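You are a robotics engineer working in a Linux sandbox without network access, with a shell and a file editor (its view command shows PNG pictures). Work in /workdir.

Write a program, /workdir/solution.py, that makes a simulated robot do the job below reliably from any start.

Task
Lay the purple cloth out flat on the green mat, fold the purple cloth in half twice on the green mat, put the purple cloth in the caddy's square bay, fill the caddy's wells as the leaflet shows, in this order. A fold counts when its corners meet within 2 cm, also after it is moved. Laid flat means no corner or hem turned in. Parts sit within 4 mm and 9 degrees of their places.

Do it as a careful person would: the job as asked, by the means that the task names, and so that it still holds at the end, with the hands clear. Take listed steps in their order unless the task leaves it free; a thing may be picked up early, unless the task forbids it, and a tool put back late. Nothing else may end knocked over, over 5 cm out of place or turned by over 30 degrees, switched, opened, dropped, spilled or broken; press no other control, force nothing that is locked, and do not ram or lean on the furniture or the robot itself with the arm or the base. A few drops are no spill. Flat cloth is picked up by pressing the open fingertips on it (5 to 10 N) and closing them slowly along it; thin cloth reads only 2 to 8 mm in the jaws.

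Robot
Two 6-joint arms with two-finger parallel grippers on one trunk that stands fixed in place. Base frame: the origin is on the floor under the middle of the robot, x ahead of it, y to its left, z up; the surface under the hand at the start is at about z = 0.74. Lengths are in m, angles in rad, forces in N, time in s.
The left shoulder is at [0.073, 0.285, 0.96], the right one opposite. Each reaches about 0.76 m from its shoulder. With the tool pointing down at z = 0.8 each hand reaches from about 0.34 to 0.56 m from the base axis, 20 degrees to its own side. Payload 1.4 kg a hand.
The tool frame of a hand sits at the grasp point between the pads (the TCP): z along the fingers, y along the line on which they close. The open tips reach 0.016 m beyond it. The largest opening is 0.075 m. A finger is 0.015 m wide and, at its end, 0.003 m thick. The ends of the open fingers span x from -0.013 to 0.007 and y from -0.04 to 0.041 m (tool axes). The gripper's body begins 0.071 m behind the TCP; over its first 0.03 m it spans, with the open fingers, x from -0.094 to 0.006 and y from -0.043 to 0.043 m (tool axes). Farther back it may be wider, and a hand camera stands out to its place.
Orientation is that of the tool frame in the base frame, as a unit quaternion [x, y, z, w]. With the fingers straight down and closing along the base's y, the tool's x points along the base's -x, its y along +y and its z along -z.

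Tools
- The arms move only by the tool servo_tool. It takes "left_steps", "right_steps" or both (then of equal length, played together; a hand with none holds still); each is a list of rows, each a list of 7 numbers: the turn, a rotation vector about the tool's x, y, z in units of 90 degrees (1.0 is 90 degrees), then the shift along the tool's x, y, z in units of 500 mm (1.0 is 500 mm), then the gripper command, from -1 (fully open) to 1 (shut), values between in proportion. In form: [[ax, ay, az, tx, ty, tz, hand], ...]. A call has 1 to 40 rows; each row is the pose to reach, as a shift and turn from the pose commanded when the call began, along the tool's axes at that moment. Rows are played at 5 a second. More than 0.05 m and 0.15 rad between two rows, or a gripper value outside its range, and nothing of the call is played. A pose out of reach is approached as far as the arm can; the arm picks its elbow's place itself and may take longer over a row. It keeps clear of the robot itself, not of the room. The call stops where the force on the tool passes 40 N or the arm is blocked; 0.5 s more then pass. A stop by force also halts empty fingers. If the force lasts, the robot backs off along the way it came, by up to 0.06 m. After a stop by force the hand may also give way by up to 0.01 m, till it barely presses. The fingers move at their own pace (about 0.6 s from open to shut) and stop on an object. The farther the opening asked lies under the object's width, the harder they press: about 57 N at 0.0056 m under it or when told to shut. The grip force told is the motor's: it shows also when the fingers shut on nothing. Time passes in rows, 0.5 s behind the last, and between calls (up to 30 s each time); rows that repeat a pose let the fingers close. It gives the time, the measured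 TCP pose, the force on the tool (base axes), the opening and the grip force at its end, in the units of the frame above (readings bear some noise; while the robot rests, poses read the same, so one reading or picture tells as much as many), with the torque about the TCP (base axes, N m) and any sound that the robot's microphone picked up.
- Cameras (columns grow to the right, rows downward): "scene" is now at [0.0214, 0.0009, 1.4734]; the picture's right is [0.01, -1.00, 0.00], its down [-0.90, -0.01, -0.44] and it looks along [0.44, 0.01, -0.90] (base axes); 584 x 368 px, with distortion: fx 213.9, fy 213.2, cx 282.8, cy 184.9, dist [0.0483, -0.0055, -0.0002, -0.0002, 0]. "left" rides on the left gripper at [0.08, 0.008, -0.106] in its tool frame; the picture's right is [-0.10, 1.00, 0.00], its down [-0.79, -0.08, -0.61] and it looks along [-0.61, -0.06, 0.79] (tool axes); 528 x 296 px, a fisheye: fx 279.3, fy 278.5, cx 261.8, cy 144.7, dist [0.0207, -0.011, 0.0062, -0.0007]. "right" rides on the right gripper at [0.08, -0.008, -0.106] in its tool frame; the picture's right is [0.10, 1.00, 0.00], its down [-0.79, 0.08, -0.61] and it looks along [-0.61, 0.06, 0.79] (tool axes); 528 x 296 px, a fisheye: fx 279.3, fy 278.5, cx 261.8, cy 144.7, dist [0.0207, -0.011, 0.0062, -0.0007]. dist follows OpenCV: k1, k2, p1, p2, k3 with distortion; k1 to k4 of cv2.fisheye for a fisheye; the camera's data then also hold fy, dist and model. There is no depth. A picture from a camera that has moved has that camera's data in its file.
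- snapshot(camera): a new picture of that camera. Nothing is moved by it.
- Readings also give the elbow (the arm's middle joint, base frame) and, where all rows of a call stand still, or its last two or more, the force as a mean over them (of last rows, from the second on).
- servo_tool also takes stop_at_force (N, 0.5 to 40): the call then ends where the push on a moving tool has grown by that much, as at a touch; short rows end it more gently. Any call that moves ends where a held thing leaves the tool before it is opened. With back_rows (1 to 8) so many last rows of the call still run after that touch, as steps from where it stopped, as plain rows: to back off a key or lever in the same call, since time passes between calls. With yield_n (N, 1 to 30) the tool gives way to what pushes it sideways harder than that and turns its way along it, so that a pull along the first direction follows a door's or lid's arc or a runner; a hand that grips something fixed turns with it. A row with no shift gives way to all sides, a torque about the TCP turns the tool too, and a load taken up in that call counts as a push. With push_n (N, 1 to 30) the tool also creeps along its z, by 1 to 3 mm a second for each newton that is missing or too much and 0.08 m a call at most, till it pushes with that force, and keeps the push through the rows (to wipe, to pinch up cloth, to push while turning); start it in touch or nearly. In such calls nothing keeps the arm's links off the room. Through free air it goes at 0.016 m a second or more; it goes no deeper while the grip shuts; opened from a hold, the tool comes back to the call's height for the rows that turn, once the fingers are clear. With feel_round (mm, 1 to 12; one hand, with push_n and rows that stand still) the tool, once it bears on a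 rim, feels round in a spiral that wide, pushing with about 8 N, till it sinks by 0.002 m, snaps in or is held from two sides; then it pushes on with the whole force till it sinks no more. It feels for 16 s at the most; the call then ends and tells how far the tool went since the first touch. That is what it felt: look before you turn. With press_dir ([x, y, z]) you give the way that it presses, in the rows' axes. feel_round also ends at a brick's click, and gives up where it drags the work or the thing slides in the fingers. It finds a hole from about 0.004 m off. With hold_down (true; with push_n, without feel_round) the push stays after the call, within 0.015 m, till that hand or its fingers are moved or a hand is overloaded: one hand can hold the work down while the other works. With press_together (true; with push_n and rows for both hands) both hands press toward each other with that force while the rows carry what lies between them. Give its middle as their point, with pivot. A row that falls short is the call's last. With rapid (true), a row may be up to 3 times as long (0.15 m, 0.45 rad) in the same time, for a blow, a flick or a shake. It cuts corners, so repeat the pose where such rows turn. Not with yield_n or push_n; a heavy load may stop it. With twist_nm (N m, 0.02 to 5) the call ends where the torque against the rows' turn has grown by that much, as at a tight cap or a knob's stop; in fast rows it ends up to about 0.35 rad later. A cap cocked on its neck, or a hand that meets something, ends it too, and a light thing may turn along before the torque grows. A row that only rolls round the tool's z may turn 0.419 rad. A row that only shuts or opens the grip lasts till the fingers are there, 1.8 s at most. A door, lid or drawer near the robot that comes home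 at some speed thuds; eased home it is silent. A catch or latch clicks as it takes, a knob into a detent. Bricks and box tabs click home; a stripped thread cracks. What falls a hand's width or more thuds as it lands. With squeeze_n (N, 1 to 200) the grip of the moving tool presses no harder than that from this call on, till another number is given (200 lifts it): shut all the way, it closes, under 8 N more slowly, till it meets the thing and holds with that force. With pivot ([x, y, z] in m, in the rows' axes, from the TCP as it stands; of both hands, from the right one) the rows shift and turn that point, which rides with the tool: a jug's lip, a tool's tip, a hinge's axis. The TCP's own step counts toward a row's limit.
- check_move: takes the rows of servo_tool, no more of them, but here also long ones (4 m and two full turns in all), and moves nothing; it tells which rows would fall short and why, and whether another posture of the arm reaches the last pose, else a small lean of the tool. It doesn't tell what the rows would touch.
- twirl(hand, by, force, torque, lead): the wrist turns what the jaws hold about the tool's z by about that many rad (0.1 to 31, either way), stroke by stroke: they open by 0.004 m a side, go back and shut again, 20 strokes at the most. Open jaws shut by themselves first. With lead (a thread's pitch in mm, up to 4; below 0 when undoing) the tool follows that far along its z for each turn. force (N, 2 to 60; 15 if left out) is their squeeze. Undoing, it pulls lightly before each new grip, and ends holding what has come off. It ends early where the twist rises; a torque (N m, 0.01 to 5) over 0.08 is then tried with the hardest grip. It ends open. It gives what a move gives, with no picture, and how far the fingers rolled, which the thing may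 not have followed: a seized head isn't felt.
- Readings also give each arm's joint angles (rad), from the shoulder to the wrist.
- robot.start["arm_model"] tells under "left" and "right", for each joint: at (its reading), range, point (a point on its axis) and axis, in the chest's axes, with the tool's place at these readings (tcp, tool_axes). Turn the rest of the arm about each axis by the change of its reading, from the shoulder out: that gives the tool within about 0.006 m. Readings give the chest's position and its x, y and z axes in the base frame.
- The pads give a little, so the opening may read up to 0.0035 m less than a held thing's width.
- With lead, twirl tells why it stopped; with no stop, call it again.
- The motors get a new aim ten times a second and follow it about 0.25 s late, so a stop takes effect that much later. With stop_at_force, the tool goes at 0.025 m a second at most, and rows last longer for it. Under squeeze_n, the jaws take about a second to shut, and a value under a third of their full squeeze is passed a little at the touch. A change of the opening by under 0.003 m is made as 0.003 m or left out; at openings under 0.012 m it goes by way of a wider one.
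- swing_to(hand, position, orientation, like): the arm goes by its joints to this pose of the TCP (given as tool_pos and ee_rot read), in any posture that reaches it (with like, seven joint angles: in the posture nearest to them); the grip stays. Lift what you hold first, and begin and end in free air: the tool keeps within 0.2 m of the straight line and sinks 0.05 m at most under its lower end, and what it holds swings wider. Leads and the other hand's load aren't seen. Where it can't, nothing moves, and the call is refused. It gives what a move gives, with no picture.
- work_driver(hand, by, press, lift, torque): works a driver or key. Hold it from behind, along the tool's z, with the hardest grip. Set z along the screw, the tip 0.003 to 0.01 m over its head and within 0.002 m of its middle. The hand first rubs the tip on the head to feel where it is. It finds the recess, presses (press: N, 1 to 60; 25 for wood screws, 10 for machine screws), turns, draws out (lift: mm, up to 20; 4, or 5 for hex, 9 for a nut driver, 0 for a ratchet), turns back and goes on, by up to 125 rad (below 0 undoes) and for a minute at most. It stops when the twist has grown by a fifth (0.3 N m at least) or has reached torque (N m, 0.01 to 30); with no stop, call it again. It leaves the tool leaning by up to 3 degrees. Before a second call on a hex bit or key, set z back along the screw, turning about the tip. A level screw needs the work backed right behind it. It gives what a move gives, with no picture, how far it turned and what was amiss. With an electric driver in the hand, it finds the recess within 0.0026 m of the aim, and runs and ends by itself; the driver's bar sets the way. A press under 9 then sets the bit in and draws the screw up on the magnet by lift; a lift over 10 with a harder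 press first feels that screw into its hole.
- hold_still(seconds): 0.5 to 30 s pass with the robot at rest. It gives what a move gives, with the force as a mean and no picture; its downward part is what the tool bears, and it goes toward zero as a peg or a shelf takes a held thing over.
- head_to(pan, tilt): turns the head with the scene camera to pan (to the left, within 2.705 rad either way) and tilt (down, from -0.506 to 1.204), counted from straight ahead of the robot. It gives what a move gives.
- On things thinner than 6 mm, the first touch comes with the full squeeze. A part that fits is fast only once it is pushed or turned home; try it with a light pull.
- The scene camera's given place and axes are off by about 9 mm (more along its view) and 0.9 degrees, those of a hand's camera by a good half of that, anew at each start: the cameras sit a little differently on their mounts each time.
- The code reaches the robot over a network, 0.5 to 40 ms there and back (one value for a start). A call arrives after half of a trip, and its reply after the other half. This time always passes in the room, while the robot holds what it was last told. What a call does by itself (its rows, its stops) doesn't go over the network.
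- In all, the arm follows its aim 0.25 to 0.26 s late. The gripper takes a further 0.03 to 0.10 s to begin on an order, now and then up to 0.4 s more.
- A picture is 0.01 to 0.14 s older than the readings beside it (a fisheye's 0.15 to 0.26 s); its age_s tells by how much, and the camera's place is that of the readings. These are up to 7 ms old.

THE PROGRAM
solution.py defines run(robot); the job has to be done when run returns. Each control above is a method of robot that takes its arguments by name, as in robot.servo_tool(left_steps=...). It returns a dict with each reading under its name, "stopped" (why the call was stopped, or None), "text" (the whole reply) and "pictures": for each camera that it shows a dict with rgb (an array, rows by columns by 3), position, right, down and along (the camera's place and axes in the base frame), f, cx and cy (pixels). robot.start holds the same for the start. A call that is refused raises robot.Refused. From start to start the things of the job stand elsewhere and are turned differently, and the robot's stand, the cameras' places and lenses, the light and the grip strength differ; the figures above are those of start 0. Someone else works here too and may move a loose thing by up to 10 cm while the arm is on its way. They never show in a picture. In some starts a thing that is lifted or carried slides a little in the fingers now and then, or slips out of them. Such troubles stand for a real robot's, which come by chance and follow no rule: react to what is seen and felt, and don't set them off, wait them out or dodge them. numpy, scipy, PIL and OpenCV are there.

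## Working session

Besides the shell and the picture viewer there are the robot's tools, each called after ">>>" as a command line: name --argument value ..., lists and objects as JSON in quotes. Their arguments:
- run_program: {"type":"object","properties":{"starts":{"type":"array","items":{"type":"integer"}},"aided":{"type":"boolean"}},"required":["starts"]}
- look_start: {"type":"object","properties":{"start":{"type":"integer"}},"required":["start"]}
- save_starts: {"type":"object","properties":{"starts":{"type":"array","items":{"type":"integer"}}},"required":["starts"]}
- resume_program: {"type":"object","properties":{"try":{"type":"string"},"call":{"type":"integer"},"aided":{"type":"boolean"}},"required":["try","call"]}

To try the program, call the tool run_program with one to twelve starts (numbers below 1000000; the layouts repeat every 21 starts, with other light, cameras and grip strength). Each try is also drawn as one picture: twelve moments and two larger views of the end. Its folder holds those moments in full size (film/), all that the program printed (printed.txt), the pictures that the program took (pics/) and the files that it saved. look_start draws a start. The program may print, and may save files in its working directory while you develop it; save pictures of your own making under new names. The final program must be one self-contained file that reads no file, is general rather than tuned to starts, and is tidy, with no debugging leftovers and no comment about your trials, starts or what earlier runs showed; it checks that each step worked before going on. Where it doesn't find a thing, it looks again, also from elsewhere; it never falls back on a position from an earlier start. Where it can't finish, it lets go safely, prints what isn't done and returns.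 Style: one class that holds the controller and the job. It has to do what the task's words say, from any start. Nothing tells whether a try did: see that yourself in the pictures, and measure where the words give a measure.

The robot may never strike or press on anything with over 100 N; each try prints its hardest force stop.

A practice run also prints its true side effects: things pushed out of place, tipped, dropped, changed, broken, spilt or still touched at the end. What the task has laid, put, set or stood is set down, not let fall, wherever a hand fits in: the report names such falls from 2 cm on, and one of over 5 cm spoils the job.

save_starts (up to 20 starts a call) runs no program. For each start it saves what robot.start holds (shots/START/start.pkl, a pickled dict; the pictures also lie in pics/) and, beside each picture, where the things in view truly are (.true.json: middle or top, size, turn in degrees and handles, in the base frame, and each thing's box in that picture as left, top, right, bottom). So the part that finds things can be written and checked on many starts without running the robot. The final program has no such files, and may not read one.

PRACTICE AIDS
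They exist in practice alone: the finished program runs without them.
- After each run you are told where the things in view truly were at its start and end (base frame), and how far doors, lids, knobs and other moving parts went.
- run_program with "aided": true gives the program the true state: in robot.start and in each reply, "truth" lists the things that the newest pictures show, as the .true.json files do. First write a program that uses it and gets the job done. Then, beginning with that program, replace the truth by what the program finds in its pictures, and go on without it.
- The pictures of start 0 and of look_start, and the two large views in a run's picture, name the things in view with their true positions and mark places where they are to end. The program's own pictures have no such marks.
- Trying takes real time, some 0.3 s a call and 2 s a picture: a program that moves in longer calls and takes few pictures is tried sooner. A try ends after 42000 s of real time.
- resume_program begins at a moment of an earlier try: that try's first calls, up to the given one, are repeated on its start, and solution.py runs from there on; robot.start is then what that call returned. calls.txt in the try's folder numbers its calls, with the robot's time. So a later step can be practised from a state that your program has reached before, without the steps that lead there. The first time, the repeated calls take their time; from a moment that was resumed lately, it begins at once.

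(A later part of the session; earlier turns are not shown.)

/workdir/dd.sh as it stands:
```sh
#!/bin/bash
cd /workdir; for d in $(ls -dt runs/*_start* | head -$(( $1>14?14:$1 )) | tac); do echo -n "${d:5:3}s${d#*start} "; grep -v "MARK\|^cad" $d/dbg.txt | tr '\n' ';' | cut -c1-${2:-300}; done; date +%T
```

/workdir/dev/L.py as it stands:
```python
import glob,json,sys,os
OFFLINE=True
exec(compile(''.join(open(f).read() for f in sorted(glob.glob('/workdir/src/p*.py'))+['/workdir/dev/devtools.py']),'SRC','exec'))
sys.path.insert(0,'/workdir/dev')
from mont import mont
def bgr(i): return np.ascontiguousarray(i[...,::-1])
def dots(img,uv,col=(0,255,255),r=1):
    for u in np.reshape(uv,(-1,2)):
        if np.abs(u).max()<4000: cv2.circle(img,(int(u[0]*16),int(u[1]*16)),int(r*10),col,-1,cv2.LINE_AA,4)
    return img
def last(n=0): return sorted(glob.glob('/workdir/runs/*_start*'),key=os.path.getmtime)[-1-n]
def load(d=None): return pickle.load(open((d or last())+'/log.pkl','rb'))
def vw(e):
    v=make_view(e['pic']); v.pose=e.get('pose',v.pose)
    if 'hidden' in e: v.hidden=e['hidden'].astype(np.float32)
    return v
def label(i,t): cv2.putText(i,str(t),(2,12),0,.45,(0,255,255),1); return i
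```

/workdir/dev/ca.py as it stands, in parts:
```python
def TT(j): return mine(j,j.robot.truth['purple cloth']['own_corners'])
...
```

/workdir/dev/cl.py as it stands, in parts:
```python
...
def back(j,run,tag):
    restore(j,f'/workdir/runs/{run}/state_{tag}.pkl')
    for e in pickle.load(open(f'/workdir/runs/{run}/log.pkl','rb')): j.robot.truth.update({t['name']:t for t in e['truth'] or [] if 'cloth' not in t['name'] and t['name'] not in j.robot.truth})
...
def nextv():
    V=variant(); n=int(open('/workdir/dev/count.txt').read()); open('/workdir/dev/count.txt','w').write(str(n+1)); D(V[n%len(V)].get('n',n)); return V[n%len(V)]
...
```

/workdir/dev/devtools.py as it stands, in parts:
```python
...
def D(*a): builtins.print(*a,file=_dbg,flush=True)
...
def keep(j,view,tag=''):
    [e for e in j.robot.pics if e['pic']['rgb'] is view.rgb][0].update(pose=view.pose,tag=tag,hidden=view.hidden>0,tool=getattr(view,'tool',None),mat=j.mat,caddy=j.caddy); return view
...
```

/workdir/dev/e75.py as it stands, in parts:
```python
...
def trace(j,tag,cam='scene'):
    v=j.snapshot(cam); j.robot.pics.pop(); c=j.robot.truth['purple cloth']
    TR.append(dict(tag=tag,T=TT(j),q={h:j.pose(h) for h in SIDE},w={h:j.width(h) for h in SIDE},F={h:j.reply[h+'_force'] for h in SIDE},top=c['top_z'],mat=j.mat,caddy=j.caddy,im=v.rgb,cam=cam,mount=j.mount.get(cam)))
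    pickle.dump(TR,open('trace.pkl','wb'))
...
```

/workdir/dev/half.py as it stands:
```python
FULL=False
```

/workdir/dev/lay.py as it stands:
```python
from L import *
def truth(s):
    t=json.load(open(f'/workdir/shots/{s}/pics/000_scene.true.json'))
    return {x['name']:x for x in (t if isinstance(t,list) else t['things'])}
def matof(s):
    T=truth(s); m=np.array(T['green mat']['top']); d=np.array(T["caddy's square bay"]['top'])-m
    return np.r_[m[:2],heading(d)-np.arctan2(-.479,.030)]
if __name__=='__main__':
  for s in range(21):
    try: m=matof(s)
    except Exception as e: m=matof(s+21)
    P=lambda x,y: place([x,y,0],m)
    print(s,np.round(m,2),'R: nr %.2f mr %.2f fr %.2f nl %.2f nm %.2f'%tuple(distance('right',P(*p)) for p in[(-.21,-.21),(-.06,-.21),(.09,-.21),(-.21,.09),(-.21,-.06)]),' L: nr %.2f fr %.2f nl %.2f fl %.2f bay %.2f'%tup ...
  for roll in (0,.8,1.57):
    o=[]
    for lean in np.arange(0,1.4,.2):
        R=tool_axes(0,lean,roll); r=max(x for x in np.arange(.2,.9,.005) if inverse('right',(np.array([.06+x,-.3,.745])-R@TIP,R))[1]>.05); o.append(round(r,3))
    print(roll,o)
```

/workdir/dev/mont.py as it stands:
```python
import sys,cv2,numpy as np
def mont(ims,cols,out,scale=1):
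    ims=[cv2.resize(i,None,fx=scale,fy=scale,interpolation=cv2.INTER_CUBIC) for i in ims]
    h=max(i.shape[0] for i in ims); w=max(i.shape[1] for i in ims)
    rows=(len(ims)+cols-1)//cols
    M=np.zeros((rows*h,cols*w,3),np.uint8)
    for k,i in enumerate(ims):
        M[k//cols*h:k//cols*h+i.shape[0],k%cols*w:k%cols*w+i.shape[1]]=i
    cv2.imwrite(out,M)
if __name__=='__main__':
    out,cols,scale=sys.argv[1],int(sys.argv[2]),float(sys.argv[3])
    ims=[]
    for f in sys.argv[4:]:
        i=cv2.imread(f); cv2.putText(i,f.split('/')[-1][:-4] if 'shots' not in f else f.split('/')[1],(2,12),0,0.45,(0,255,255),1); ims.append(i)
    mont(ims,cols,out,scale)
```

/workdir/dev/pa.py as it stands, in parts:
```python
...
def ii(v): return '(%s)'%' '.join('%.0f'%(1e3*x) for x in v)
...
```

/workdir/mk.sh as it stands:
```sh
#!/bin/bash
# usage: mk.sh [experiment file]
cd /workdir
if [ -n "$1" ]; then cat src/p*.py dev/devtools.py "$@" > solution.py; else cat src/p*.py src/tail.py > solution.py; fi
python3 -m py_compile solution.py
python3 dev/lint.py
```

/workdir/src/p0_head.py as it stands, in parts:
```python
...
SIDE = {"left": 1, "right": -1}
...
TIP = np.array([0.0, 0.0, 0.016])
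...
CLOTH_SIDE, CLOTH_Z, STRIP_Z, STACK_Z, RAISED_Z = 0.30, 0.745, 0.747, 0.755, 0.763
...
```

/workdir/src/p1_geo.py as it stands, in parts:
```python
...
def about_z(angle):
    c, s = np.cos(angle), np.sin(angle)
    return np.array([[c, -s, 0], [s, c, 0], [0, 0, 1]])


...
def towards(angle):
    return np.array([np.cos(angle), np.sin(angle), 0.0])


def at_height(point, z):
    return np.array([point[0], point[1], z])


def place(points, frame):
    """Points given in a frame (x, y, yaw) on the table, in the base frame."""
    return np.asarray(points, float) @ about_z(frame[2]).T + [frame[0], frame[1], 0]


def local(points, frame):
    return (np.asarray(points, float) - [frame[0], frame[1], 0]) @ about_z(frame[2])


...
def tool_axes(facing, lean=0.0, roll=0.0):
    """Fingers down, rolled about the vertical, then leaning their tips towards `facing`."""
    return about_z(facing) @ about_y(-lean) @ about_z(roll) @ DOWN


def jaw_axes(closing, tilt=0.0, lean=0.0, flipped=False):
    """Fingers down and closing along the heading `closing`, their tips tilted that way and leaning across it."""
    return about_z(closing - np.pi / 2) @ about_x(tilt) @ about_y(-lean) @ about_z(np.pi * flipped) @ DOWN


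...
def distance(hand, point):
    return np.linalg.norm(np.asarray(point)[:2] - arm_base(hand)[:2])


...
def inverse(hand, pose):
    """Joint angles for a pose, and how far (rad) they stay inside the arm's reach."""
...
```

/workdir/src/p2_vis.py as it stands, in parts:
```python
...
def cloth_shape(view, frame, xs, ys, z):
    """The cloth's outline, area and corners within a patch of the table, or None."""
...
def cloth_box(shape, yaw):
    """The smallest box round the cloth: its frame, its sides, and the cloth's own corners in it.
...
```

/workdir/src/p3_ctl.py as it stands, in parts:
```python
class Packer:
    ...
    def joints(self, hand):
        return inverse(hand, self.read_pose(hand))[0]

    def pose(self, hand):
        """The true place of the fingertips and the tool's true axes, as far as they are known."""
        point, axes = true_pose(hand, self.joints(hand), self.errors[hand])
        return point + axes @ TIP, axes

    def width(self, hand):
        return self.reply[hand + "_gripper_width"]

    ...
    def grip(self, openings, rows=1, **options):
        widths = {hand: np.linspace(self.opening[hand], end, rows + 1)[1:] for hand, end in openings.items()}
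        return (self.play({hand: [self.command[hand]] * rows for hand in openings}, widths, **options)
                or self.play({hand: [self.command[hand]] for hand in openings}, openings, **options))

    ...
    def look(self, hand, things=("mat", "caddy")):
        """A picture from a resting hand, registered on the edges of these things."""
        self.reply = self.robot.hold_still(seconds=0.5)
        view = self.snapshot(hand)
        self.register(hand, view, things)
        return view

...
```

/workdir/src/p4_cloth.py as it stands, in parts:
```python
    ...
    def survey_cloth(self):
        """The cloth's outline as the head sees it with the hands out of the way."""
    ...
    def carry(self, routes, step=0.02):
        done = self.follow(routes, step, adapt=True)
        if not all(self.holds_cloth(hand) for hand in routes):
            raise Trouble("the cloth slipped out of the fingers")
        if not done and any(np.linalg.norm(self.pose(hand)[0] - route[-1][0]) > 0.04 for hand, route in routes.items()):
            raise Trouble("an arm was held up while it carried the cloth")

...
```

```bash
cd /workdir; cat > d4.sh <<'P'
#!/bin/bash
cd /workdir; python3 - "$@" <<'Q'
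import sys,glob,os,re
for d in sorted(glob.glob('runs/%s_start*'%sys.argv[1])):
    L=[l.strip() for l in open(d+'/dbg.txt').read().replace('the ','').split('\n') if l.strip() and not re.match(r'cad|WRONG|MARK|[ns]\d|w\d\.\d/\d\.\d$|@\d+ open 1.0 s\d+$|tow|[lr]-?\d\.\d$',l)]
    print(d.split('start')[1]+'L%d'%(int(d.split('start')[1])%21),';'.join(L)[:int(sys.argv[2]) if len(sys.argv)>2 else 900])
Q
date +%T
P
chmod +x d4.sh; ./d4.sh 206
```

```text
294L0 @77 open 0.99 s281;w2.5;@95 open 0.99 s292;@125 A-3/15 B4/11;w4.4;@165 A-6/9 B6/7 D-1/0 M12;nov0;nov1;w8.3;b -1/0 0/0 -4/-3;t -3/1 -1/-1 2/3;S(6 1)F6/7 z756(2 2 -0) 0/0 0/0 1/1 -1/0 M15;S(7 0)F7/6 z756(2 1 1) 0/1 1/1 0/0 0/0 M16;@273 A-11/11 B5/7 D-6/-1 M16;C(-74 62) 0.779
295L1 @107 A-1/11 B-1/5;w7.7;@140 A3/4 B0/5 D6/3 M7;nov0;nov1;w7.6;b 0/0 0/-1 -6/-5;t -2/3 2/-1 1/1;@190 A1/8 B2/3 D0/-2 M10;C(-71 70) 0.779
296L2 @76 open 0.97 s282;@106 A4/9 B-2/0;w8.6;@146 A4/14 B1/1 D1/2 M15;w8.1;b -1/0 0/0 -3/-3;t -8/-5 -3/-3 -7/-10;S(6 10)F7/7 z757(3 8 3) 1/12 4/8 1/1 4/13 M21;@227 A-5/20 B1/6 D-6/2 M21;C(-83 60) 0.785
297L3 @77 open 0.99 s291;@108 A0/19 B4/13;w7.0;@147 A0/7 B3/9 D4/4 M9;S(-3 -3)F8/7 z754(-1 -2 -1) -2/0 0/1 0/0 -3/0 M10;w8.5;b 0/-1 0/0 0/-5;t -4/-13 -2/-8 -5/-13;S(8 15)F6/6 z759(7 14 -0) 7/8 7/9 0/0 9/11 M13;@256 A1/2 B8/10 D4/-3 M14;C(-72 77) 0.779
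299L5 !55  r:meet other ar;@110 A-6/18 B3/14;w4.1;@147 A-7/10 B6/9 D5/4 M13;w8.1;b 0/1 0/1 0/0;t -4/2 -3/2 -7/2;S(2 -6)F6/4 z759(2 -4 2) 0/0 0/0 0/1 -1/-1 M17;S(4 -4)F5/3 z759(4 -1 3) 0/0 0/0 1/0 0/0 M18;@247 A-11/13 B3/11 D-4/5 M17;C(-74 70) 0.78
301L7 @76 open 0.99 s292;w2.5;!94  l:arm can't tak;@99 open 0.99 s291;@131 A-2/18 B0/10;w5.7;@169 A4/14 B-1/11 D8/15 M17;S(-5 -13)F11/9 z752(-7 -13 1) -12/-7 -1/-2 -1/0 -15/-8 M9;nov0;S(3 -7)F8/8 z752(-0 -3 1) -2/-1 0/0 0/0 -3/-1 M11;nov0;w8.7;b -4/-4 0/-1 -4/-6;t -4/-10 0/0 -4/-10;S(20 20)F6/9 z757(14 15 1) 2/8 4/5 1/1 2/10 M22;S(17 12)F6/9 z756(12 8 1) 0/3 3/2 0/1 0/2 M24;@309 A-16/1 B4/15 D-16/1 M24;C(-71 73) 0.781
303L9 @79 open 0.99 s274;w4.1;@95 open 0.97 s277 NOTFLAT;w4.6;@117 open 0.93 s259 NOTFLAT;@149 A8/12 B9/7;w4.6;@186 A12/7 B11/5 D12/-1 M14;S(-7 -5)F7/8 z754(-4 -4 -0) -4/-1 0/0 0/0 -8/-2 M12;w7.5;b -1/0 1/1 -4/-2;t -10/-2 -5/-2 -8/-6;S(9 6)F5/8 z758(4 5 -2) 1/0 2/0 0/0 1/1 M20;S(8 6)F5/5 z757(8 5 0) 3/1 3/1 1/0 1/1 M22;@321 A-1/8 B10/7 D-9/-5 M22;C(-74 81) 0.78
307L13 @105 A1/13 B-1/6;w6.0;@138 A7/14 B3/8 D6/14 M16;nov0;S(-6 -14)F8/8 z753(-8 -14 0) -10/-8 -5/-4 0/0 -10/-9 M7;nov0;S(3 -6)F8/8 z753(0 -2 0) -1/0 0/0 0/0 -2/0 M9;nov0;w8.4;b -1/-1 0/1 -3/-3;t -9/-10 1/1 -6/-7;S(19 14)F7/6 z755(20 14 2) 5/6 1/0 0/0 7/10 M10;S(10 1)F6/6 z756(7 -0 2) 0/0 1/0 0/0 -1/0 M11;@280 A-10/3 B0/5 D-10/6 M12;C(-58 83) 0.781
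309L15 @108 A-1/13 B-1/7;w6.2;@146 A1/12 B1/6 D4/2 M12;w7.3;b -1/0 0/0 -4/-5;t -8/1 -6/4 -10/2;S(5 -1)F6/5 z753(4 -2 0) 0/-1 0/1 0/1 2/2 M15;S(3 -3)F6/6 z754(2 -2 -1) -1/0 0/0 0/0 0/0 M15;@261 A-9/12 B-4/10 D-9/0 M15;C(-79 56) 0.78
310L16 @107 A-11/14 B2/10;w5.9;@147 A-4/0 B7/2 D2/-1 M11;nov0;S(6 1)F7/6 z753(2 2 0) -2/1 0/0 0/0 -3/0 M13;nov0;S(9 0)F7/7 z753(5 2 -0) 0/1 -1/0 0/0 -2/1 M12;nov0;w7.9;b 0/1 0/1 0/-7;t 8/4 2/-5 8/0;S(1 5)F6/6 z758(1 2 -0) 0/1 1/0 0/0 -1/0 M16;@268 A1/9 B9/-2 D4/-6 M15;C(-63 71) 0.782
311L17 @77 open 0.99 s292;@109 A-3/15 B-4/7;w8.4;@148 A-3/9 B-3/7 D8/8 M11;S(-5 -3)F7/7 z754(-2 -2 -0) -4/-1 0/0 0/0 -6/0 M10;w8.2;b -1/-3 0/0 1/-7;t 4/-5 0/4 0/-5;nov0;S(-2 4)F6/6 z757(-1 2 1) 0/-1 0/1 1/0 -1/0 M16;nov0;S(-1 4)F6/5 z757(-1 2 0) 0/1 0/0 0/0 -1/1 M15;nov0;@269 A-4/0 B-3/12 D1/-3 M16;C(-84 61) 0.785
313L19 @76 open 0.99 s290;w4.3;@92 open 0.9 s257 NOTFLAT;@120 A1/18 B6/14;w4.3;@157 A-4/12 B6/8 D-2/4 M13;nov0;S(2 -4)F6/8 z753(0 -1 -0) -1/0 0/0 0/0 -2/1 M13;nov0;S(6 -4)F6/6 z753(1 -1 1) -1/0 0/0 0/0 -1/0 M13;nov0;w8.4;b 0/0 1/1 -2/-5;t 0/-5 1/-6 0/-4;nov2;S(13 1)F6/9 z761(19 -0 -1) 17/-5 18/-3 1/1 16/1 M24;nov2;S(-7 0)F8/4 z761(-4 -0 3) -1/0 1/0 1/-1 -7/1 M25;nov2;@285 A8/0 B25/0 D1/-3 M25;C(-55 87) 0.779
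07:58:59
```

```bash
cd /workdir/dev; cat > t101.py <<'P'
from lay import *
for d in sorted(glob.glob('/workdir/runs/20[345]_*')):
    try: TR=pickle.load(open(d+'/trace.pkl','rb'))
    except Exception: continue
    for a,b in zip(TR,TR[1:]):
        if a['tag']=='pre2' and b['tag']=='bit2' and 'right' in b['pin']:
            R=about_z(a['mat'][2]); dT=(b['T']-a['T'])@R; q=(b['q']['right'][0]-b['pin']['right'])@R
            print(d[-3:],'slide',np.round(q*1e3).astype(int),'pinz %.0f'%(1e3*b['pin']['right'][2]),'dD',np.round(dT[3,:2]*1e3).astype(int),'dA',np.round(dT[0,:2]*1e3).astype(int),'dC',np.round(dT[2,:2]*1e3).astype(int),a['top'])
P
python3 t101.py | head -24
cat > t102.py <<'P'
import glob,re,sys,numpy as np
from scipy.optimize import minimize
np.set_printoptions(precision=1,suppress=True)
def rd(r): return [open(d+'/dbg.txt').read() for d in sorted(glob.glob('/workdir/runs/%s_*'%r))]
S=np.array([m[0] for r in sys.argv[1].split(',') for t in rd(r) for m in [re.findall(r'^@\d+ A(\S+)/(\S+) B(\S+)/(\S+) D(\S+)/(\S+) M(\d+)',t,re.M)] if m],float); S=S[S[:,6]<40,:6].reshape(-1,3,2)
def M(P):
    P=np.concatenate([P,0*P[...,:1,:]],-2); return np.linalg.norm(P[...,:,None,:]-P[...,None,:,:],axis=-1).max((-1,-2))
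print(len(S),S.mean(0).ravel(),S.std(0).ravel())
for r in sys.argv[2:]:
    I=np.array([np.array(m[-2:],float).sum(0) for q in r.split(',') for t in rd(q) for m in [re.findall(r'^[bt] (\S+)/(\S+) (\S+)/(\S+) (\S+)/(\S+)',t,re.M)] if len(m)>1]).reshape(-1,3,2)
    def f(b,soft=1.5):
        s=S+np.reshape(b,(3,2)); m=np.maximum(M(s)[:,None],M(s[:,None]+I[None])); return (1/(1+np.exp((20-m)/soft))).mean()
    b=minimize(f,np.zeros(6)).x; print(r,len(I),I.mean(0).ravel(),I.std(0).ravel(),'fail now %.2f best %.2f'%(f(np.zeros(6),.1),f(b,.1)),b)
P
python3 t102.py 202,204,205,206 206 181 182 202 2>/dev/null
```

```text
223 slide [0 3 0] pinz 752 dD [-2 -2] dA [0 0] dC [0 0] 0.797
231 slide [ 1 -1  1] pinz 752 dD [-3 -4] dA [0 0] dC [0 0] 0.777
251 slide [4 7 0] pinz 752 dD [-4 -5] dA [-2 -2] dC [-1 -1] 0.774
253 slide [-1  0  0] pinz 751 dD [-2 -3] dA [0 0] dC [0 0] 0.779
255 slide [6 7 2] pinz 753 dD [-5 -6] dA [-5 -5] dC [ 0 -1] 0.776
258 slide [-5  4  3] pinz 752 dD [-2 -2] dA [-1 -1] dC [0 0] 0.786
260 slide [11  8  9] pinz 751 dD [-5 -1] dA [-1  0] dC [0 0] 0.806
262 slide [ 9 12  2] pinz 753 dD [-3 -1] dA [0 0] dC [0 0] 0.793
264 slide [-2  6  3] pinz 751 dD [-1  1] dA [0 0] dC [0 0] 0.775
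266 slide [ 8 11  1] pinz 753 dD [-5 -2] dA [-4 -1] dC [ 0 -1] 0.791
268 slide [1 1 0] pinz 753 dD [-7 -4] dA [-1  0] dC [0 0] 0.776
271 slide [17  3  2] pinz 753 dD [-5 -2] dA [-4 -4] dC [-1  0] 0.785
42 [ 0.6 10.1  3.1  6.8  2.9  4. ] [4.9 4.5 3.4 4.3 5.5 7.2]
206 12 [-4.2 -3.8 -1.  -1.  -5.4 -8.2] [5.5 6.5 2.5 3.6 5.8 5.9] fail now 0.33 best 0.20 [ 1.8 -7.3 -3.4 -7.4 -0.3  0.5]
181 12 [-5.9 -1.6 -2.5 -3.6 -6.5 -6.4] [4.2 4.3 2.  2.9 4.1 3.6] fail now 0.27 best 0.14 [  3.8 -10.1  -2.6  -3.9   0.6  -0.8]
182 11 [ -6.5  -8.2  -0.9  -2.8  -8.1 -13.1] [7.1 7.1 2.6 4.9 9.  8.2] fail now 0.44 best 0.34 [ 2.3 -6.4 -3.5 -6.4  0.5  2.3]
202 11 [-3.3  0.5  0.1  0.8 -5.5  2.5] [ 4.7  4.8  2.5  3.7 21.5 23.1] fail now 0.43 best 0.22 [  1.9 -10.3  -4.   -8.2  -5.6  -0.9]
```

```bash
cd /workdir/dev; cat > t103.py <<'P'
from lay import *
import re
seen={}
for d in sorted(glob.glob('/workdir/runs/20[2456]_*')):
    s=int(d.split('start')[1])%21; m=re.findall(r'^@(\d+) A\S+ B\S+ D\S+ M(\d+)',open(d+'/dbg.txt').read(),re.M)
    if not m or int(m[0][1])>30 or s in seen: continue
    st=pickle.load(open(d+'/state_%s.pkl'%m[0][0],'rb')); e=[e for e in load(d) if e.get('tag')=='Xc2'][0]
    sh=cloth_shape(vw(e),st['mat'],np.arange(-.36,.36,.002),np.arange(-.72,.4,.002),CLOTH_Z); stack,size,_=cloth_box(sh,st['mat'][2])
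    seen[s]=(d,m[0][0],place([0,-size[1]/2,STACK_Z],stack),stack[2]+np.pi/2,st)
pickle.dump(seen,open('tows.pkl','wb'))
for s in sorted(seen):
    d,n,edge,cl,st=seen[s]; bay=np.r_[place([0,.061,0],st['caddy'])[:2],st['caddy'][2]]
    print(s,np.round(local(edge,bay)[:2],2),'yaw %.2f'%(cl-np.pi/2-bay[2]),'dist %.2f'%distance('right',edge),*['%.2f'%distance('right',place([0,y,0],bay)) for y in(.25,.17,.09,-.05)],'L %.2f'%distance('left',place([0,.25,0],bay)))
for lean in np.arange(0,1.3,.2):
    R=tool_axes(0,lean,0); sys.stdout.write('%.1f:%.3f '%(lean,max(x for x in np.arange(.2,.9,.005) if inverse('right',(np.array([.06+x,-.3,.77])-R@TIP,R))[1]>.1)))
P
python3 t103.py
```

```text
0 [-0.04  0.45] yaw 0.02 dist 0.55 0.48 0.46 0.45 0.46 L 0.52
1 [-0.12  0.51] yaw -0.07 dist 0.50 0.46 0.44 0.44 0.48 L 0.61
2 [-0.14  0.29] yaw 0.03 dist 0.56 0.64 0.60 0.56 0.53 L 0.57
3 [-0.14  0.3 ] yaw 0.11 dist 0.63 0.69 0.64 0.60 0.55 L 0.61
4 [-0.14  0.3 ] yaw 0.12 dist 0.63 0.66 0.60 0.54 0.46 L 0.55
5 [-0.13  0.31] yaw 0.02 dist 0.56 0.64 0.61 0.58 0.57 L 0.53
6 [-0.15  0.52] yaw -0.00 dist 0.51 0.45 0.43 0.42 0.45 L 0.63
7 [-0.12  0.3 ] yaw 0.03 dist 0.58 0.65 0.61 0.58 0.55 L 0.48
8 [-0.15  0.29] yaw 0.04 dist 0.60 0.65 0.59 0.54 0.47 L 0.46
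9 [-0.06  0.29] yaw -0.17 dist 0.59 0.63 0.62 0.61 0.62 L 0.44
10 [-0.14  0.29] yaw 0.01 dist 0.59 0.66 0.61 0.56 0.50 L 0.53
11 [-0.14  0.5 ] yaw 0.03 dist 0.54 0.57 0.57 0.57 0.60 L 0.70
12 [-0.14  0.52] yaw 0.00 dist 0.51 0.47 0.45 0.44 0.47 L 0.64
13 [-0.14  0.52] yaw 0.02 dist 0.51 0.52 0.51 0.52 0.56 L 0.67
14 [-0.14  0.29] yaw 0.09 dist 0.59 0.67 0.63 0.59 0.55 L 0.56
15 [-0.12  0.31] yaw 0.09 dist 0.65 0.69 0.63 0.59 0.53 L 0.58
16 [-0.14  0.5 ] yaw 0.01 dist 0.54 0.54 0.52 0.52 0.55 L 0.65
17 [-0.15  0.29] yaw 0.03 dist 0.64 0.69 0.63 0.58 0.51 L 0.54
18 [-0.1   0.49] yaw -0.00 dist 0.52 0.47 0.45 0.44 0.46 L 0.58
19 [-0.08  0.3 ] yaw -0.16 dist 0.58 0.64 0.63 0.64 0.66 L 0.48
20 [-0.14  0.52] yaw 0.04 dist 0.54 0.55 0.55 0.55 0.59 L 0.67
0.0:0.475 0.2:0.525 0.4:0.580 0.6:0.630 0.8:0.675 1.0:0.715 1.2:0.745 
```

```bash
cd /workdir; python3 - <<'P'
import glob,re
n=0
for r in (156,159,167,173,174,181,182,199,200,202,203,204,205,206):
  for d in sorted(glob.glob('runs/%d_*'%r)):
    t=open(d+'/dbg.txt').read().partition('PARTS')[0]; n+=1
    if re.search('slipped|EXC|missed|held up|not where|no pose|cannot',t):
        L=[l.strip() for l in t.replace('the ','').split('\n') if l.strip() and not re.match(r'cad|WRONG|MARK|[ns]\d|[bt] |tow|[lr]-?\d\.\d$|C\(',l)]
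        print(d[5:],';'.join(re.sub(r'^(@\d+) .*?(open [\d.]+|M\d+|ODD).*',r'\1 \2',l)[:26] for l in L)[:300])
print(n)
P
```

```text
156_start100 sc2.3;@78 open 0.99;w3.9/4.1;@110 A-9/13 B-7/5;w8.5;EXC TypeError('only length
156_start101 sc3.2;@79 open 0.99;w3.8/3.8;@114 A-4/11 B-1/5;w8.8;EXC TypeError('only length
156_start102 sc4.3;sc0.0;@119 open 0.94;w3.2/4.1;@144 open 0.94;w5.1/4.1;@169 open 0.92;a corner of cloth is not w;@180 open 0.92;a corner of cloth is not w;@191 open 0.92;a corner of cloth is not w;EXC Trouble('cloth could n
156_start103 sc2.6;!74  r:meet robot's;!75  r:meet robot's;@81 open 0.77;@121 open 0.79;left hand has no pose with;@129 open 0.79;left hand has no pose with;@137 open 0.79;left hand has no pose with;@145 open 0.79;!153  l:meet robot's;!154  l:meet robot's;!155  l:meet robot's;left hand missed its corne;@162 open
156_start104 sc3.0;@75 open 1.0;w4.1/4.1;@107 A1/13 B1/9;w4.1;EXC TypeError('only length
156_start85 sc6.3;sc2.7;sc0.0;!146 3r held thing left to;cloth slipped out of finge;sc0.0;!197  l:arm can't tak;sc0.0;!264  r:meet other ar;!265  r:meet other ar;!268  r:meet other ar;!269  r:meet other ar;!270  r:meet other ar;sc0.0;!319 3r held thing left to;cloth slipped out of finge;EXC Trouble('cloth could
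156_start86 sc2.9;@76 open 1.0;w3.2/4.0;@109 A-3/14 B-4/8;w6.2;EXC TypeError('only length
156_start90 !52 3l held thing left too;sc6.4;a corner of cloth is not w;sc0.0;@151 open 0.7;sc4.6;@186 open 0.75;@225 open 0.76;sc2.9;@261 open 0.74;EXC Trouble('cloth could n
156_start93 sc2.8;@78 open 0.98;w3.7;@95 open 0.99;w3.4;@114 open 0.95;w4.0/4.7;@143 open 1.0;w3.7;@159 open 0.99;w3.7/4.3;@187 open 1.0;w4.7;@205 open 0.99;w3.7/4.0;@235 open 1.0;w4.7;@252 open 0.99;w6.5;@271 open 0.96;w4.0/5.0;@305 A0/12 B5/6;w6.8;EXC TypeError('only length
156_start94 sc2.5;@79 open 1.0;w4.0/4.0;@112 A-22/11 B-4/7;w4.5;EXC TypeError('only length
156_start95 sc2.9;@76 open 1.0;w4.0/4.2;@106 A-4/9 B-3/5;w3.2;EXC TypeError('only length
156_start99 sc2.4;@76 open 0.98;w4.1/4.1;@109 A1/7 B-3/1;w4.4;EXC TypeError('only length
159_start113 @76 open 1.0;w4.0/5.0;@107 A-1/14 B0/8;w4.6;@144 M9;w12.9;@166 ODD;no free hem of cloth is to;no free hem of cloth is to;no free hem of cloth is to;no free hem of cloth is to;no free hem of cloth is to;no free hem of cloth is to;no free hem of cloth is to;EXC Trouble('cloth could n
159_start124 @74 open 1.0;w4.7;@89 open 0.97;w3.9/3.8;@122 A9/6 B-3/6;w6.2;@161 M17;w13.0;@185 ODD;no free hem of cloth is to;no free hem of cloth is to;no free hem of cloth is to;no free hem of cloth is to;no free hem of cloth is to;no free hem of cloth is to;no free hem of cloth is to;EXC Trouble('cloth could 
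174_start162 @77 open 1.0;w5.3/3.1;a corner of cloth is not w;!211 4r held thing left to;cloth slipped out of finge;!268 7r held thing left to;cloth slipped out of finge;no free hem of cloth is to;no free hem of cloth is to;no free hem of cloth is to;no free hem of cloth is to;EXC Trouble('cloth could n
182_start208 EXC Trouble('green mat is 
199_start223 @80 open 1.0;w3.4/8.9;hang 22:53(y164:-134 z11:4;@114 A8/19 B5/17;w6.2;@146 ODD;no free hem of cloth is to;no free hem of cloth is to;no free hem of cloth is to;no free hem of cloth is to;no free hem of cloth is to;no free hem of cloth is to;no free hem of cloth is to;EXC Trouble('cloth could n
202_start240 @78 open 0.99;w2.8;@94 open 0.93;w2.7/2.9;@123 open 0.98;w4.1;@143 open 0.97;w2.9/3.2;h10;@173 A3/13 B0/7;w7.3;fingers missed a layer of ;@205 A0/13 B0/7;w6.1;@245 M24;w7.4;@270 M29
202_start251 !53 3l held thing left too;@78 open 1.0;w2.5/2.5;h11;@110 A-1/9 B0/5;w4.8;@141 ODD;no free hem of cloth is to;a corner of cloth is not w;no free hem of cloth is to;no free hem of cloth is to;no free hem of cloth is to;no free hem of cloth is to;EXC Trouble('cloth could n
203_start223 !52 3l held thing left too;@76 open 1.0;w6.5/2.6;h2;@107 A-5/15 B6/11;EXC KeyError('middle') ['e
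203_start231 @77 open 0.99;w2.2/2.5;h10;@107 A0/14 B-7/8;EXC KeyError('middle') ['e
203_start251 @81 open 0.98;w8.1/2.5;h10;@111 A-2/11 B3/7;EXC KeyError('middle') ['e
203_start253 @79 open 1.0;w6.2/3.1;h9;@110 A0/9 B1/2;EXC KeyError('middle') ['e
203_start255 @78 open 1.0;w4.5/26.9;a corner of cloth was miss;@102 open 0.99;w3.8/4.2;h20;@135 A-3/6 B-2/-3;EXC KeyError('middle') ['e
203_start258 @77 open 1.0;w6.5/2.5;h9;@107 A-1/14 B2/8;EXC KeyError('middle') ['e
203_start260 @78 open 0.99;w2.4/2.7;h17;@111 A3/14 B0/7;EXC KeyError('middle') ['e
203_start262 @79 open 1.0;w2.6/3.1;h17;@112 A-1/15 B5/12;EXC KeyError('middle') ['e
203_start264 @77 open 0.99;w2.3/2.3;h8;@107 A-2/14 B1/10;EXC KeyError('middle') ['e
203_start266 @79 open 1.0;w8.6/2.7;h16;@113 A0/15 B0/9;EXC KeyError('middle') ['e
203_start268 @78 open 1.0;w2.4/3.2;h13;@109 A-5/18 B2/11;EXC KeyError('middle') ['e
203_start271 @80 open 1.0;w4.1;@97 open 0.97;!99  l:meet robot's;w6.9/2.8;h14;@130 A5/17 B8/10;EXC KeyError('middle') ['e
205_start273 @74 open 1.0;w2.3/2.1;h8;@104 A-1/14 B3/8;w7.1;@142 M8;w8.2;w7.6;w9.2;w9.0;w8.0;w9.2;w9.9;w8.4;EXC KeyError('done') ['exp
205_start274 @75 open 0.98;w8.4/2.5;h8;@104 A-1/15 B2/9;w4.4;@133 M10;w8.8;w8.8;w9.7;w9.0;w8.2;w7.3;w8.2;w8.2;EXC KeyError('done') ['exp
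205_start279 @82 open 1.0;!94 2r force on tool passe;w2.6/2.9;h8;@117 A0/15 B-3/11;w7.7;@147 M9;w7.7;w9.0;w8.8;w8.4;w8.1;w8.8;w8.1;w9.5;EXC KeyError('done') ['exp
205_start281 @79 open 1.0;w2.3/2.7;h21;@112 A3/20 B4/14;w8.2;@148 M18;w8.2;w9.0;w7.8;right hand has no pose wit;@239 M36;right hand has no pose wit;@247 M36;right hand has no pose wit;@255 M36;right hand has no pose wit;@263 M36;right hand has no pose wit;@271 M36;right hand has no pose wit;@279 M36;right hand h
205_start285 @82 open 0.99;w2.9/4.0;h4;@114 A-4/11 B2/6;w9.7;@145 M16;w7.9;w7.9;w9.0;w9.0;w8.3;w7.2;w7.9;w5.8;EXC KeyError('done') ['exp
205_start286 @76 open 1.0;w2.7/2.4;h9;@107 A0/13 B1/7;w7.5;@142 M12;w8.8;w8.8;w8.5;w8.8;w7.1;w8.5;w8.2;w7.8;EXC KeyError('done') ['exp
205_start289 @79 open 1.0;w8.6/3.6;h11;@109 A-2/11 B6/9;w4.2;@149 M14;w8.2;w8.8;w8.0;w8.8;w8.4;w8.8;w6.9;w8.6;EXC KeyError('done') ['exp
205_start291 @75 open 1.0;w2.6/2.6;h10;@105 A1/16 B0/11;w7.8;@135 M17;w7.8;w7.3;w7.5;w8.6;w8.6;w8.6;w7.0;w8.3;EXC KeyError('done') ['exp
161
```

```bash
cd /workdir/dev; cat t75.py; python3 t75.py '199_start223,202_start251,202_start231,202_start244,202_start232,206_start307' left_behind,Xc2 4 0.6
```

```text
import sys,glob,pickle,cv2,numpy as np
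from mont import *
ims=[]
for pat in sys.argv[1].split(','):
  for d in sorted(glob.glob('/workdir/runs/'+pat)):
    for e in pickle.load(open(d+'/log.pkl','rb')):
        if any(e.get('tag','').startswith(t) for t in sys.argv[2].split(',')):
            i=np.clip(e['pic']['rgb'][...,::-1]*1.3,0,255).astype(np.uint8).copy()
            if len(sys.argv)>5: x0,y0,x1,y1=map(int,sys.argv[5].split(',')); i=i[y0:y1,x0:x1].copy()
            cv2.putText(i,d.split('start')[1]+' '+e['tag'][:8]+' %d'%e['n'],(2,10),0,.35,(0,255,255)); ims.append(i)
mont(ims,int(sys.argv[3]),'/workdir/view/a.png',float(sys.argv[4]))
```

View /workdir/view/a.png

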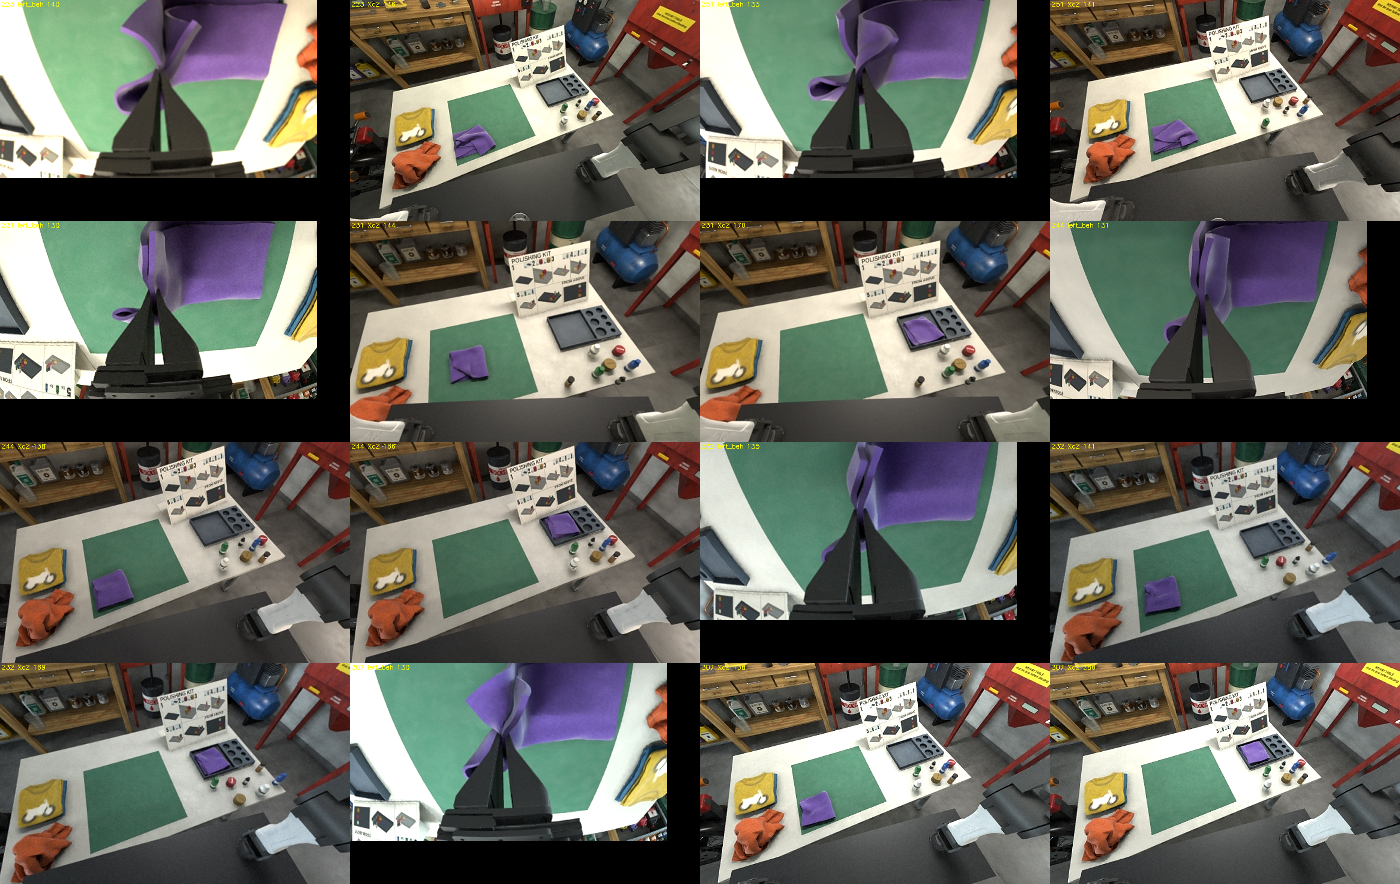

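```bash
cd /workdir/dev; cat > t104.py <<'P'
from lay import *
import re
R=[]
for d in sorted(sum([glob.glob('/workdir/runs/'+p) for p in sys.argv[1].split(',')],[])):
    t=open(d+'/dbg.txt').read(); m=re.findall(r'^w([\d.]+)\n(tow)?(?:.*\n)??@(\d+) .*A(\S+) B\S+ D(\S+) M(\d+)',t,re.M)
    if not m: continue
    w,tow,n,A,Dd,M=m[0]; e=[e for e in load(d) if e.get('tag','').startswith('left_behind') and e['n']<int(n)][-1]
    i=np.clip(e['pic']['rgb'][:230,140:380,::-1]*1.3,0,255).astype(np.uint8).copy()
    for k,s in enumerate(('%s w%s %s'%(d[-3:],w,tow),'A%s D%s M%s'%(A,Dd,M))): cv2.putText(i,s,(2,205+18*k),0,.55,(0,255,255),1,cv2.LINE_AA)
    R.append((-int(M),i))
R.sort(key=lambda r:r[0]); mont([r[1] for r in R],int(sys.argv[2]),'/workdir/view/a.png',float(sys.argv[3]))
P
python3 t104.py '199_start223,202_*,204_*,205_*,206_*' 9 0.7
```

```text
(no output)
```

View /workdir/view/a.png

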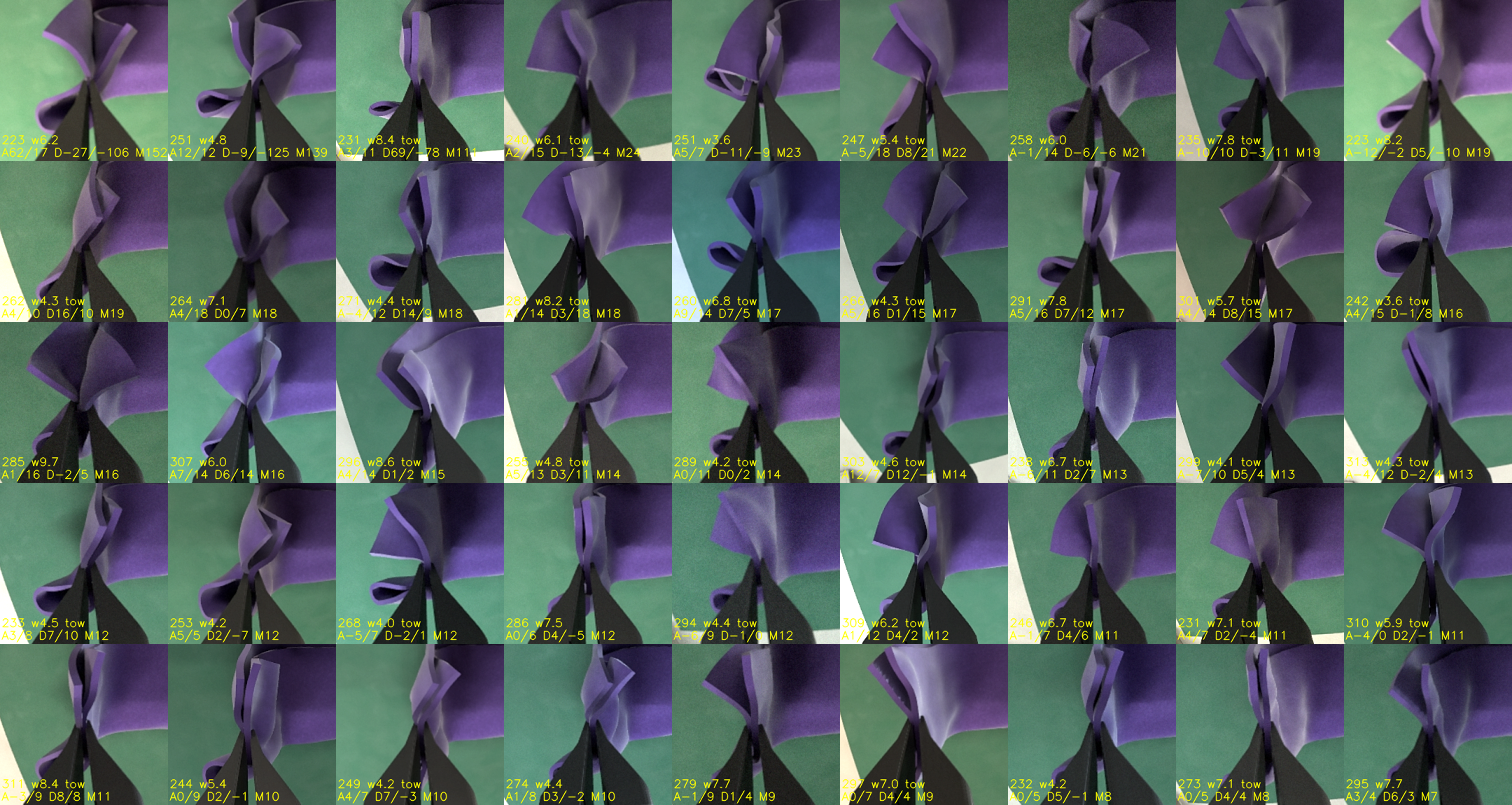

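```bash
cd /workdir; ls runs/202_start251/pics | wc -l; ls runs/202_start251/pics | sed -n '100,104p'; sed -n '128,141p' runs/202_start251/calls.txt | cut -c1-110; ls runs/202_start251/film; cat dev/t99.py
```

```text
108
259_scene.png
263_scene.json
263_scene.png
268_scene.json
268_scene.png
128 206.4 s servo_tool
129 209.1 s servo_tool
130 209.8 s servo_tool
131 212.0 s servo_tool
132 213.0 s hold_still
133 213.0 s snapshot
134 216.4 s servo_tool
135 217.2 s servo_tool
136 217.9 s servo_tool
137 219.0 s servo_tool
138 220.1 s servo_tool
139 221.5 s servo_tool
140 225.0 s servo_tool
141 225.0 s snapshot
00_0s.png
01_32s.png
02_60s.png
03_86s.png
04_116s.png
05_158s.png
06_189s.png
07_226s.png
08_269s.png
09_356s.png
10_361s.png
11_370s.png
from lay import *
from mont import *
import sys
ims=[]; x0,y0,x1,y1=map(int,sys.argv[5].split(',')) if len(sys.argv)>5 else (110,0,420,240)
for d in sum([sorted(glob.glob('/workdir/runs/'+p)) for p in sys.argv[1].split(',')],[]):
    G={e['tag']:e for e in pickle.load(open(d+'/trace.pkl','rb'))}
    for t in sys.argv[2].split(','):
        e=G[t]; im=np.clip(e['im'][y0:y1,x0:x1,::-1]*1.4,0,255).astype(np.uint8).copy(); r=1e3*(e['T'][3]-e['T'][2])@about_z(e['mat'][2])
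        cv2.putText(im,d.split('start')[1]+' '+t+' D%d/%d/%d'%tuple(r),(2,y1-y0-4),0,.45,(0,255,255)); ims.append(im)
mont(ims,int(sys.argv[3]),'/workdir/view/a.png',float(sys.argv[4]))
```

```bash
cd /workdir; sed -n '134,146p' runs/199_start223/calls.txt | tr '\n' ';'; echo; sed -n '130,144p' runs/202_start231/calls.txt | tr '\n' ';'; ls runs/202_start231 runs/199_start223 | grep state | tr '\n' ' '
cat > dev/e81.py <<'P'
def experiment(j):
    V=nextv(); back(j,*V['at']); h='left'; j.command={k:j.joints(k) for k in SIDE}; j.opening[h]=0; f=j.mat[2]
    def rep2(t): keep(j,j.look(h),'XL'+t); D(t,*[ii(x) for x in (TT(j)-j.pose(h)[0])[[0,3]]@about_z(f)],'w%.1f'%(1e3*j.width(h)))
    rep2('pre'); tip,ax=j.pose(h); fl=ax[:,1]@towards(f+np.pi/2)<0
    R=[(at_height(tip+(s-1.04)*.24*towards(f+np.pi/2),.745+z),jaw_axes(f+np.pi/2,t,0,fl)) for s,z,t in((.97,.055,-1.1),(.8,.1,-.85),(.55,.134,-.4),(.31,.118,-.05),(.135,.065,.1),(0,.008,.1))]
    j.carry({h:R[:3]}); rep2('top'); j.carry({h:R[3:]}); rep2('back'); j.grip({h:.03},3); j.survey_cloth()
P
echo "[dict(at=('202_start251',110)),dict(at=('199_start223',114))]" > dev/variant.txt; echo 0 > dev/count.txt; ./mk.sh dev/cl.py dev/pa.py dev/ca.py dev/half.py dev/e81.py
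```

```text
134 217.4 s servo_tool;135 218.1 s servo_tool;136 220.2 s servo_tool;137 220.9 s servo_tool;138 223.3 s servo_tool;139 224.3 s hold_still;140 224.4 s snapshot;141 228.2 s servo_tool;142 229.9 s servo_tool;143 231.1 s servo_tool;144 232.4 s servo_tool;145 236.1 s servo_tool;146 236.1 s snapshot;
130 203.6 s snapshot;131 203.8 s snapshot;132 205.1 s servo_tool;133 206.1 s hold_still;134 206.1 s snapshot;135 210.0 s servo_tool;136 211.1 s hold_still;137 211.1 s snapshot;138 215.0 s servo_tool;139 215.8 s servo_tool;140 222.1 s servo_tool;141 223.3 s servo_tool;142 224.6 s servo_tool;143 228.1 s servo_tool;144 228.1 s snapshot;state_114.pkl state_146.pkl state_148.pkl state_152.pkl state_156.pkl state_160.pkl state_164.pkl state_168.pkl state_172.pkl state_42.pkl state_80.pkl state_end.pkl state_105.pkl state_144.pkl state_170.pkl state_42.pkl state_74.pkl state_end.pkl 
```

>>> resume_program --try "202_start251" --call 136 --aided true

```text
start 251: the program ran to its end; ended at 240 s after 17 calls; force stops 0; side effects: none; picture: runs/207_start251/film.png
truly, at the start (base frame, m): purple cloth middle [0.516, -0.191, 0.749], its own corners [[0.617, -0.229, 0.762], [0.333, -0.183, 0.766], [0.389, -0.181, 0.748], [0.674, -0.124, 0.743]], 43% lying open; green mat top [0.511, 0.104, 0.741], turned -79.0 degrees; caddy's square bay top [0.631, -0.36, 0.745], turned -79.0 degrees; wax tin middle [0.493, -0.434, 0.76], turned -71.0 degrees; chrome paste tin middle [0.487, -0.528, 0.76], turned -114.0 degrees; alloy polish bottle middle [0.471, -0.35, 0.782], turned 72.0 degrees; touch-up paint bottle middle [0.429, -0.458, 0.77], turned 133.0 degrees; visor spray bottle middle [0.402, -0.535, 0.785], turned 51.0 degrees; saddle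 soap bottle middle [0.359, -0.311, 0.78], turned 93.0 degrees; spoke brush middle [0.479, -0.603, 0.777], turned 114.0 degrees
truly, at the end (base frame, m):
```

```bash
cd /workdir; ./dd.sh 1 600; cd dev; python3 t75.py '207_*' XL,Xc 4 0.7
```

```text
207s251 0;pre (-47 30 2) (-71 -105 -2) w4.2;top (-43 29 16) (-68 14 -109) w4.2;back (-50 -9 23) (-69 103 24) w4.2;@12 A18/-132 B0/-9;
08:21:27
```

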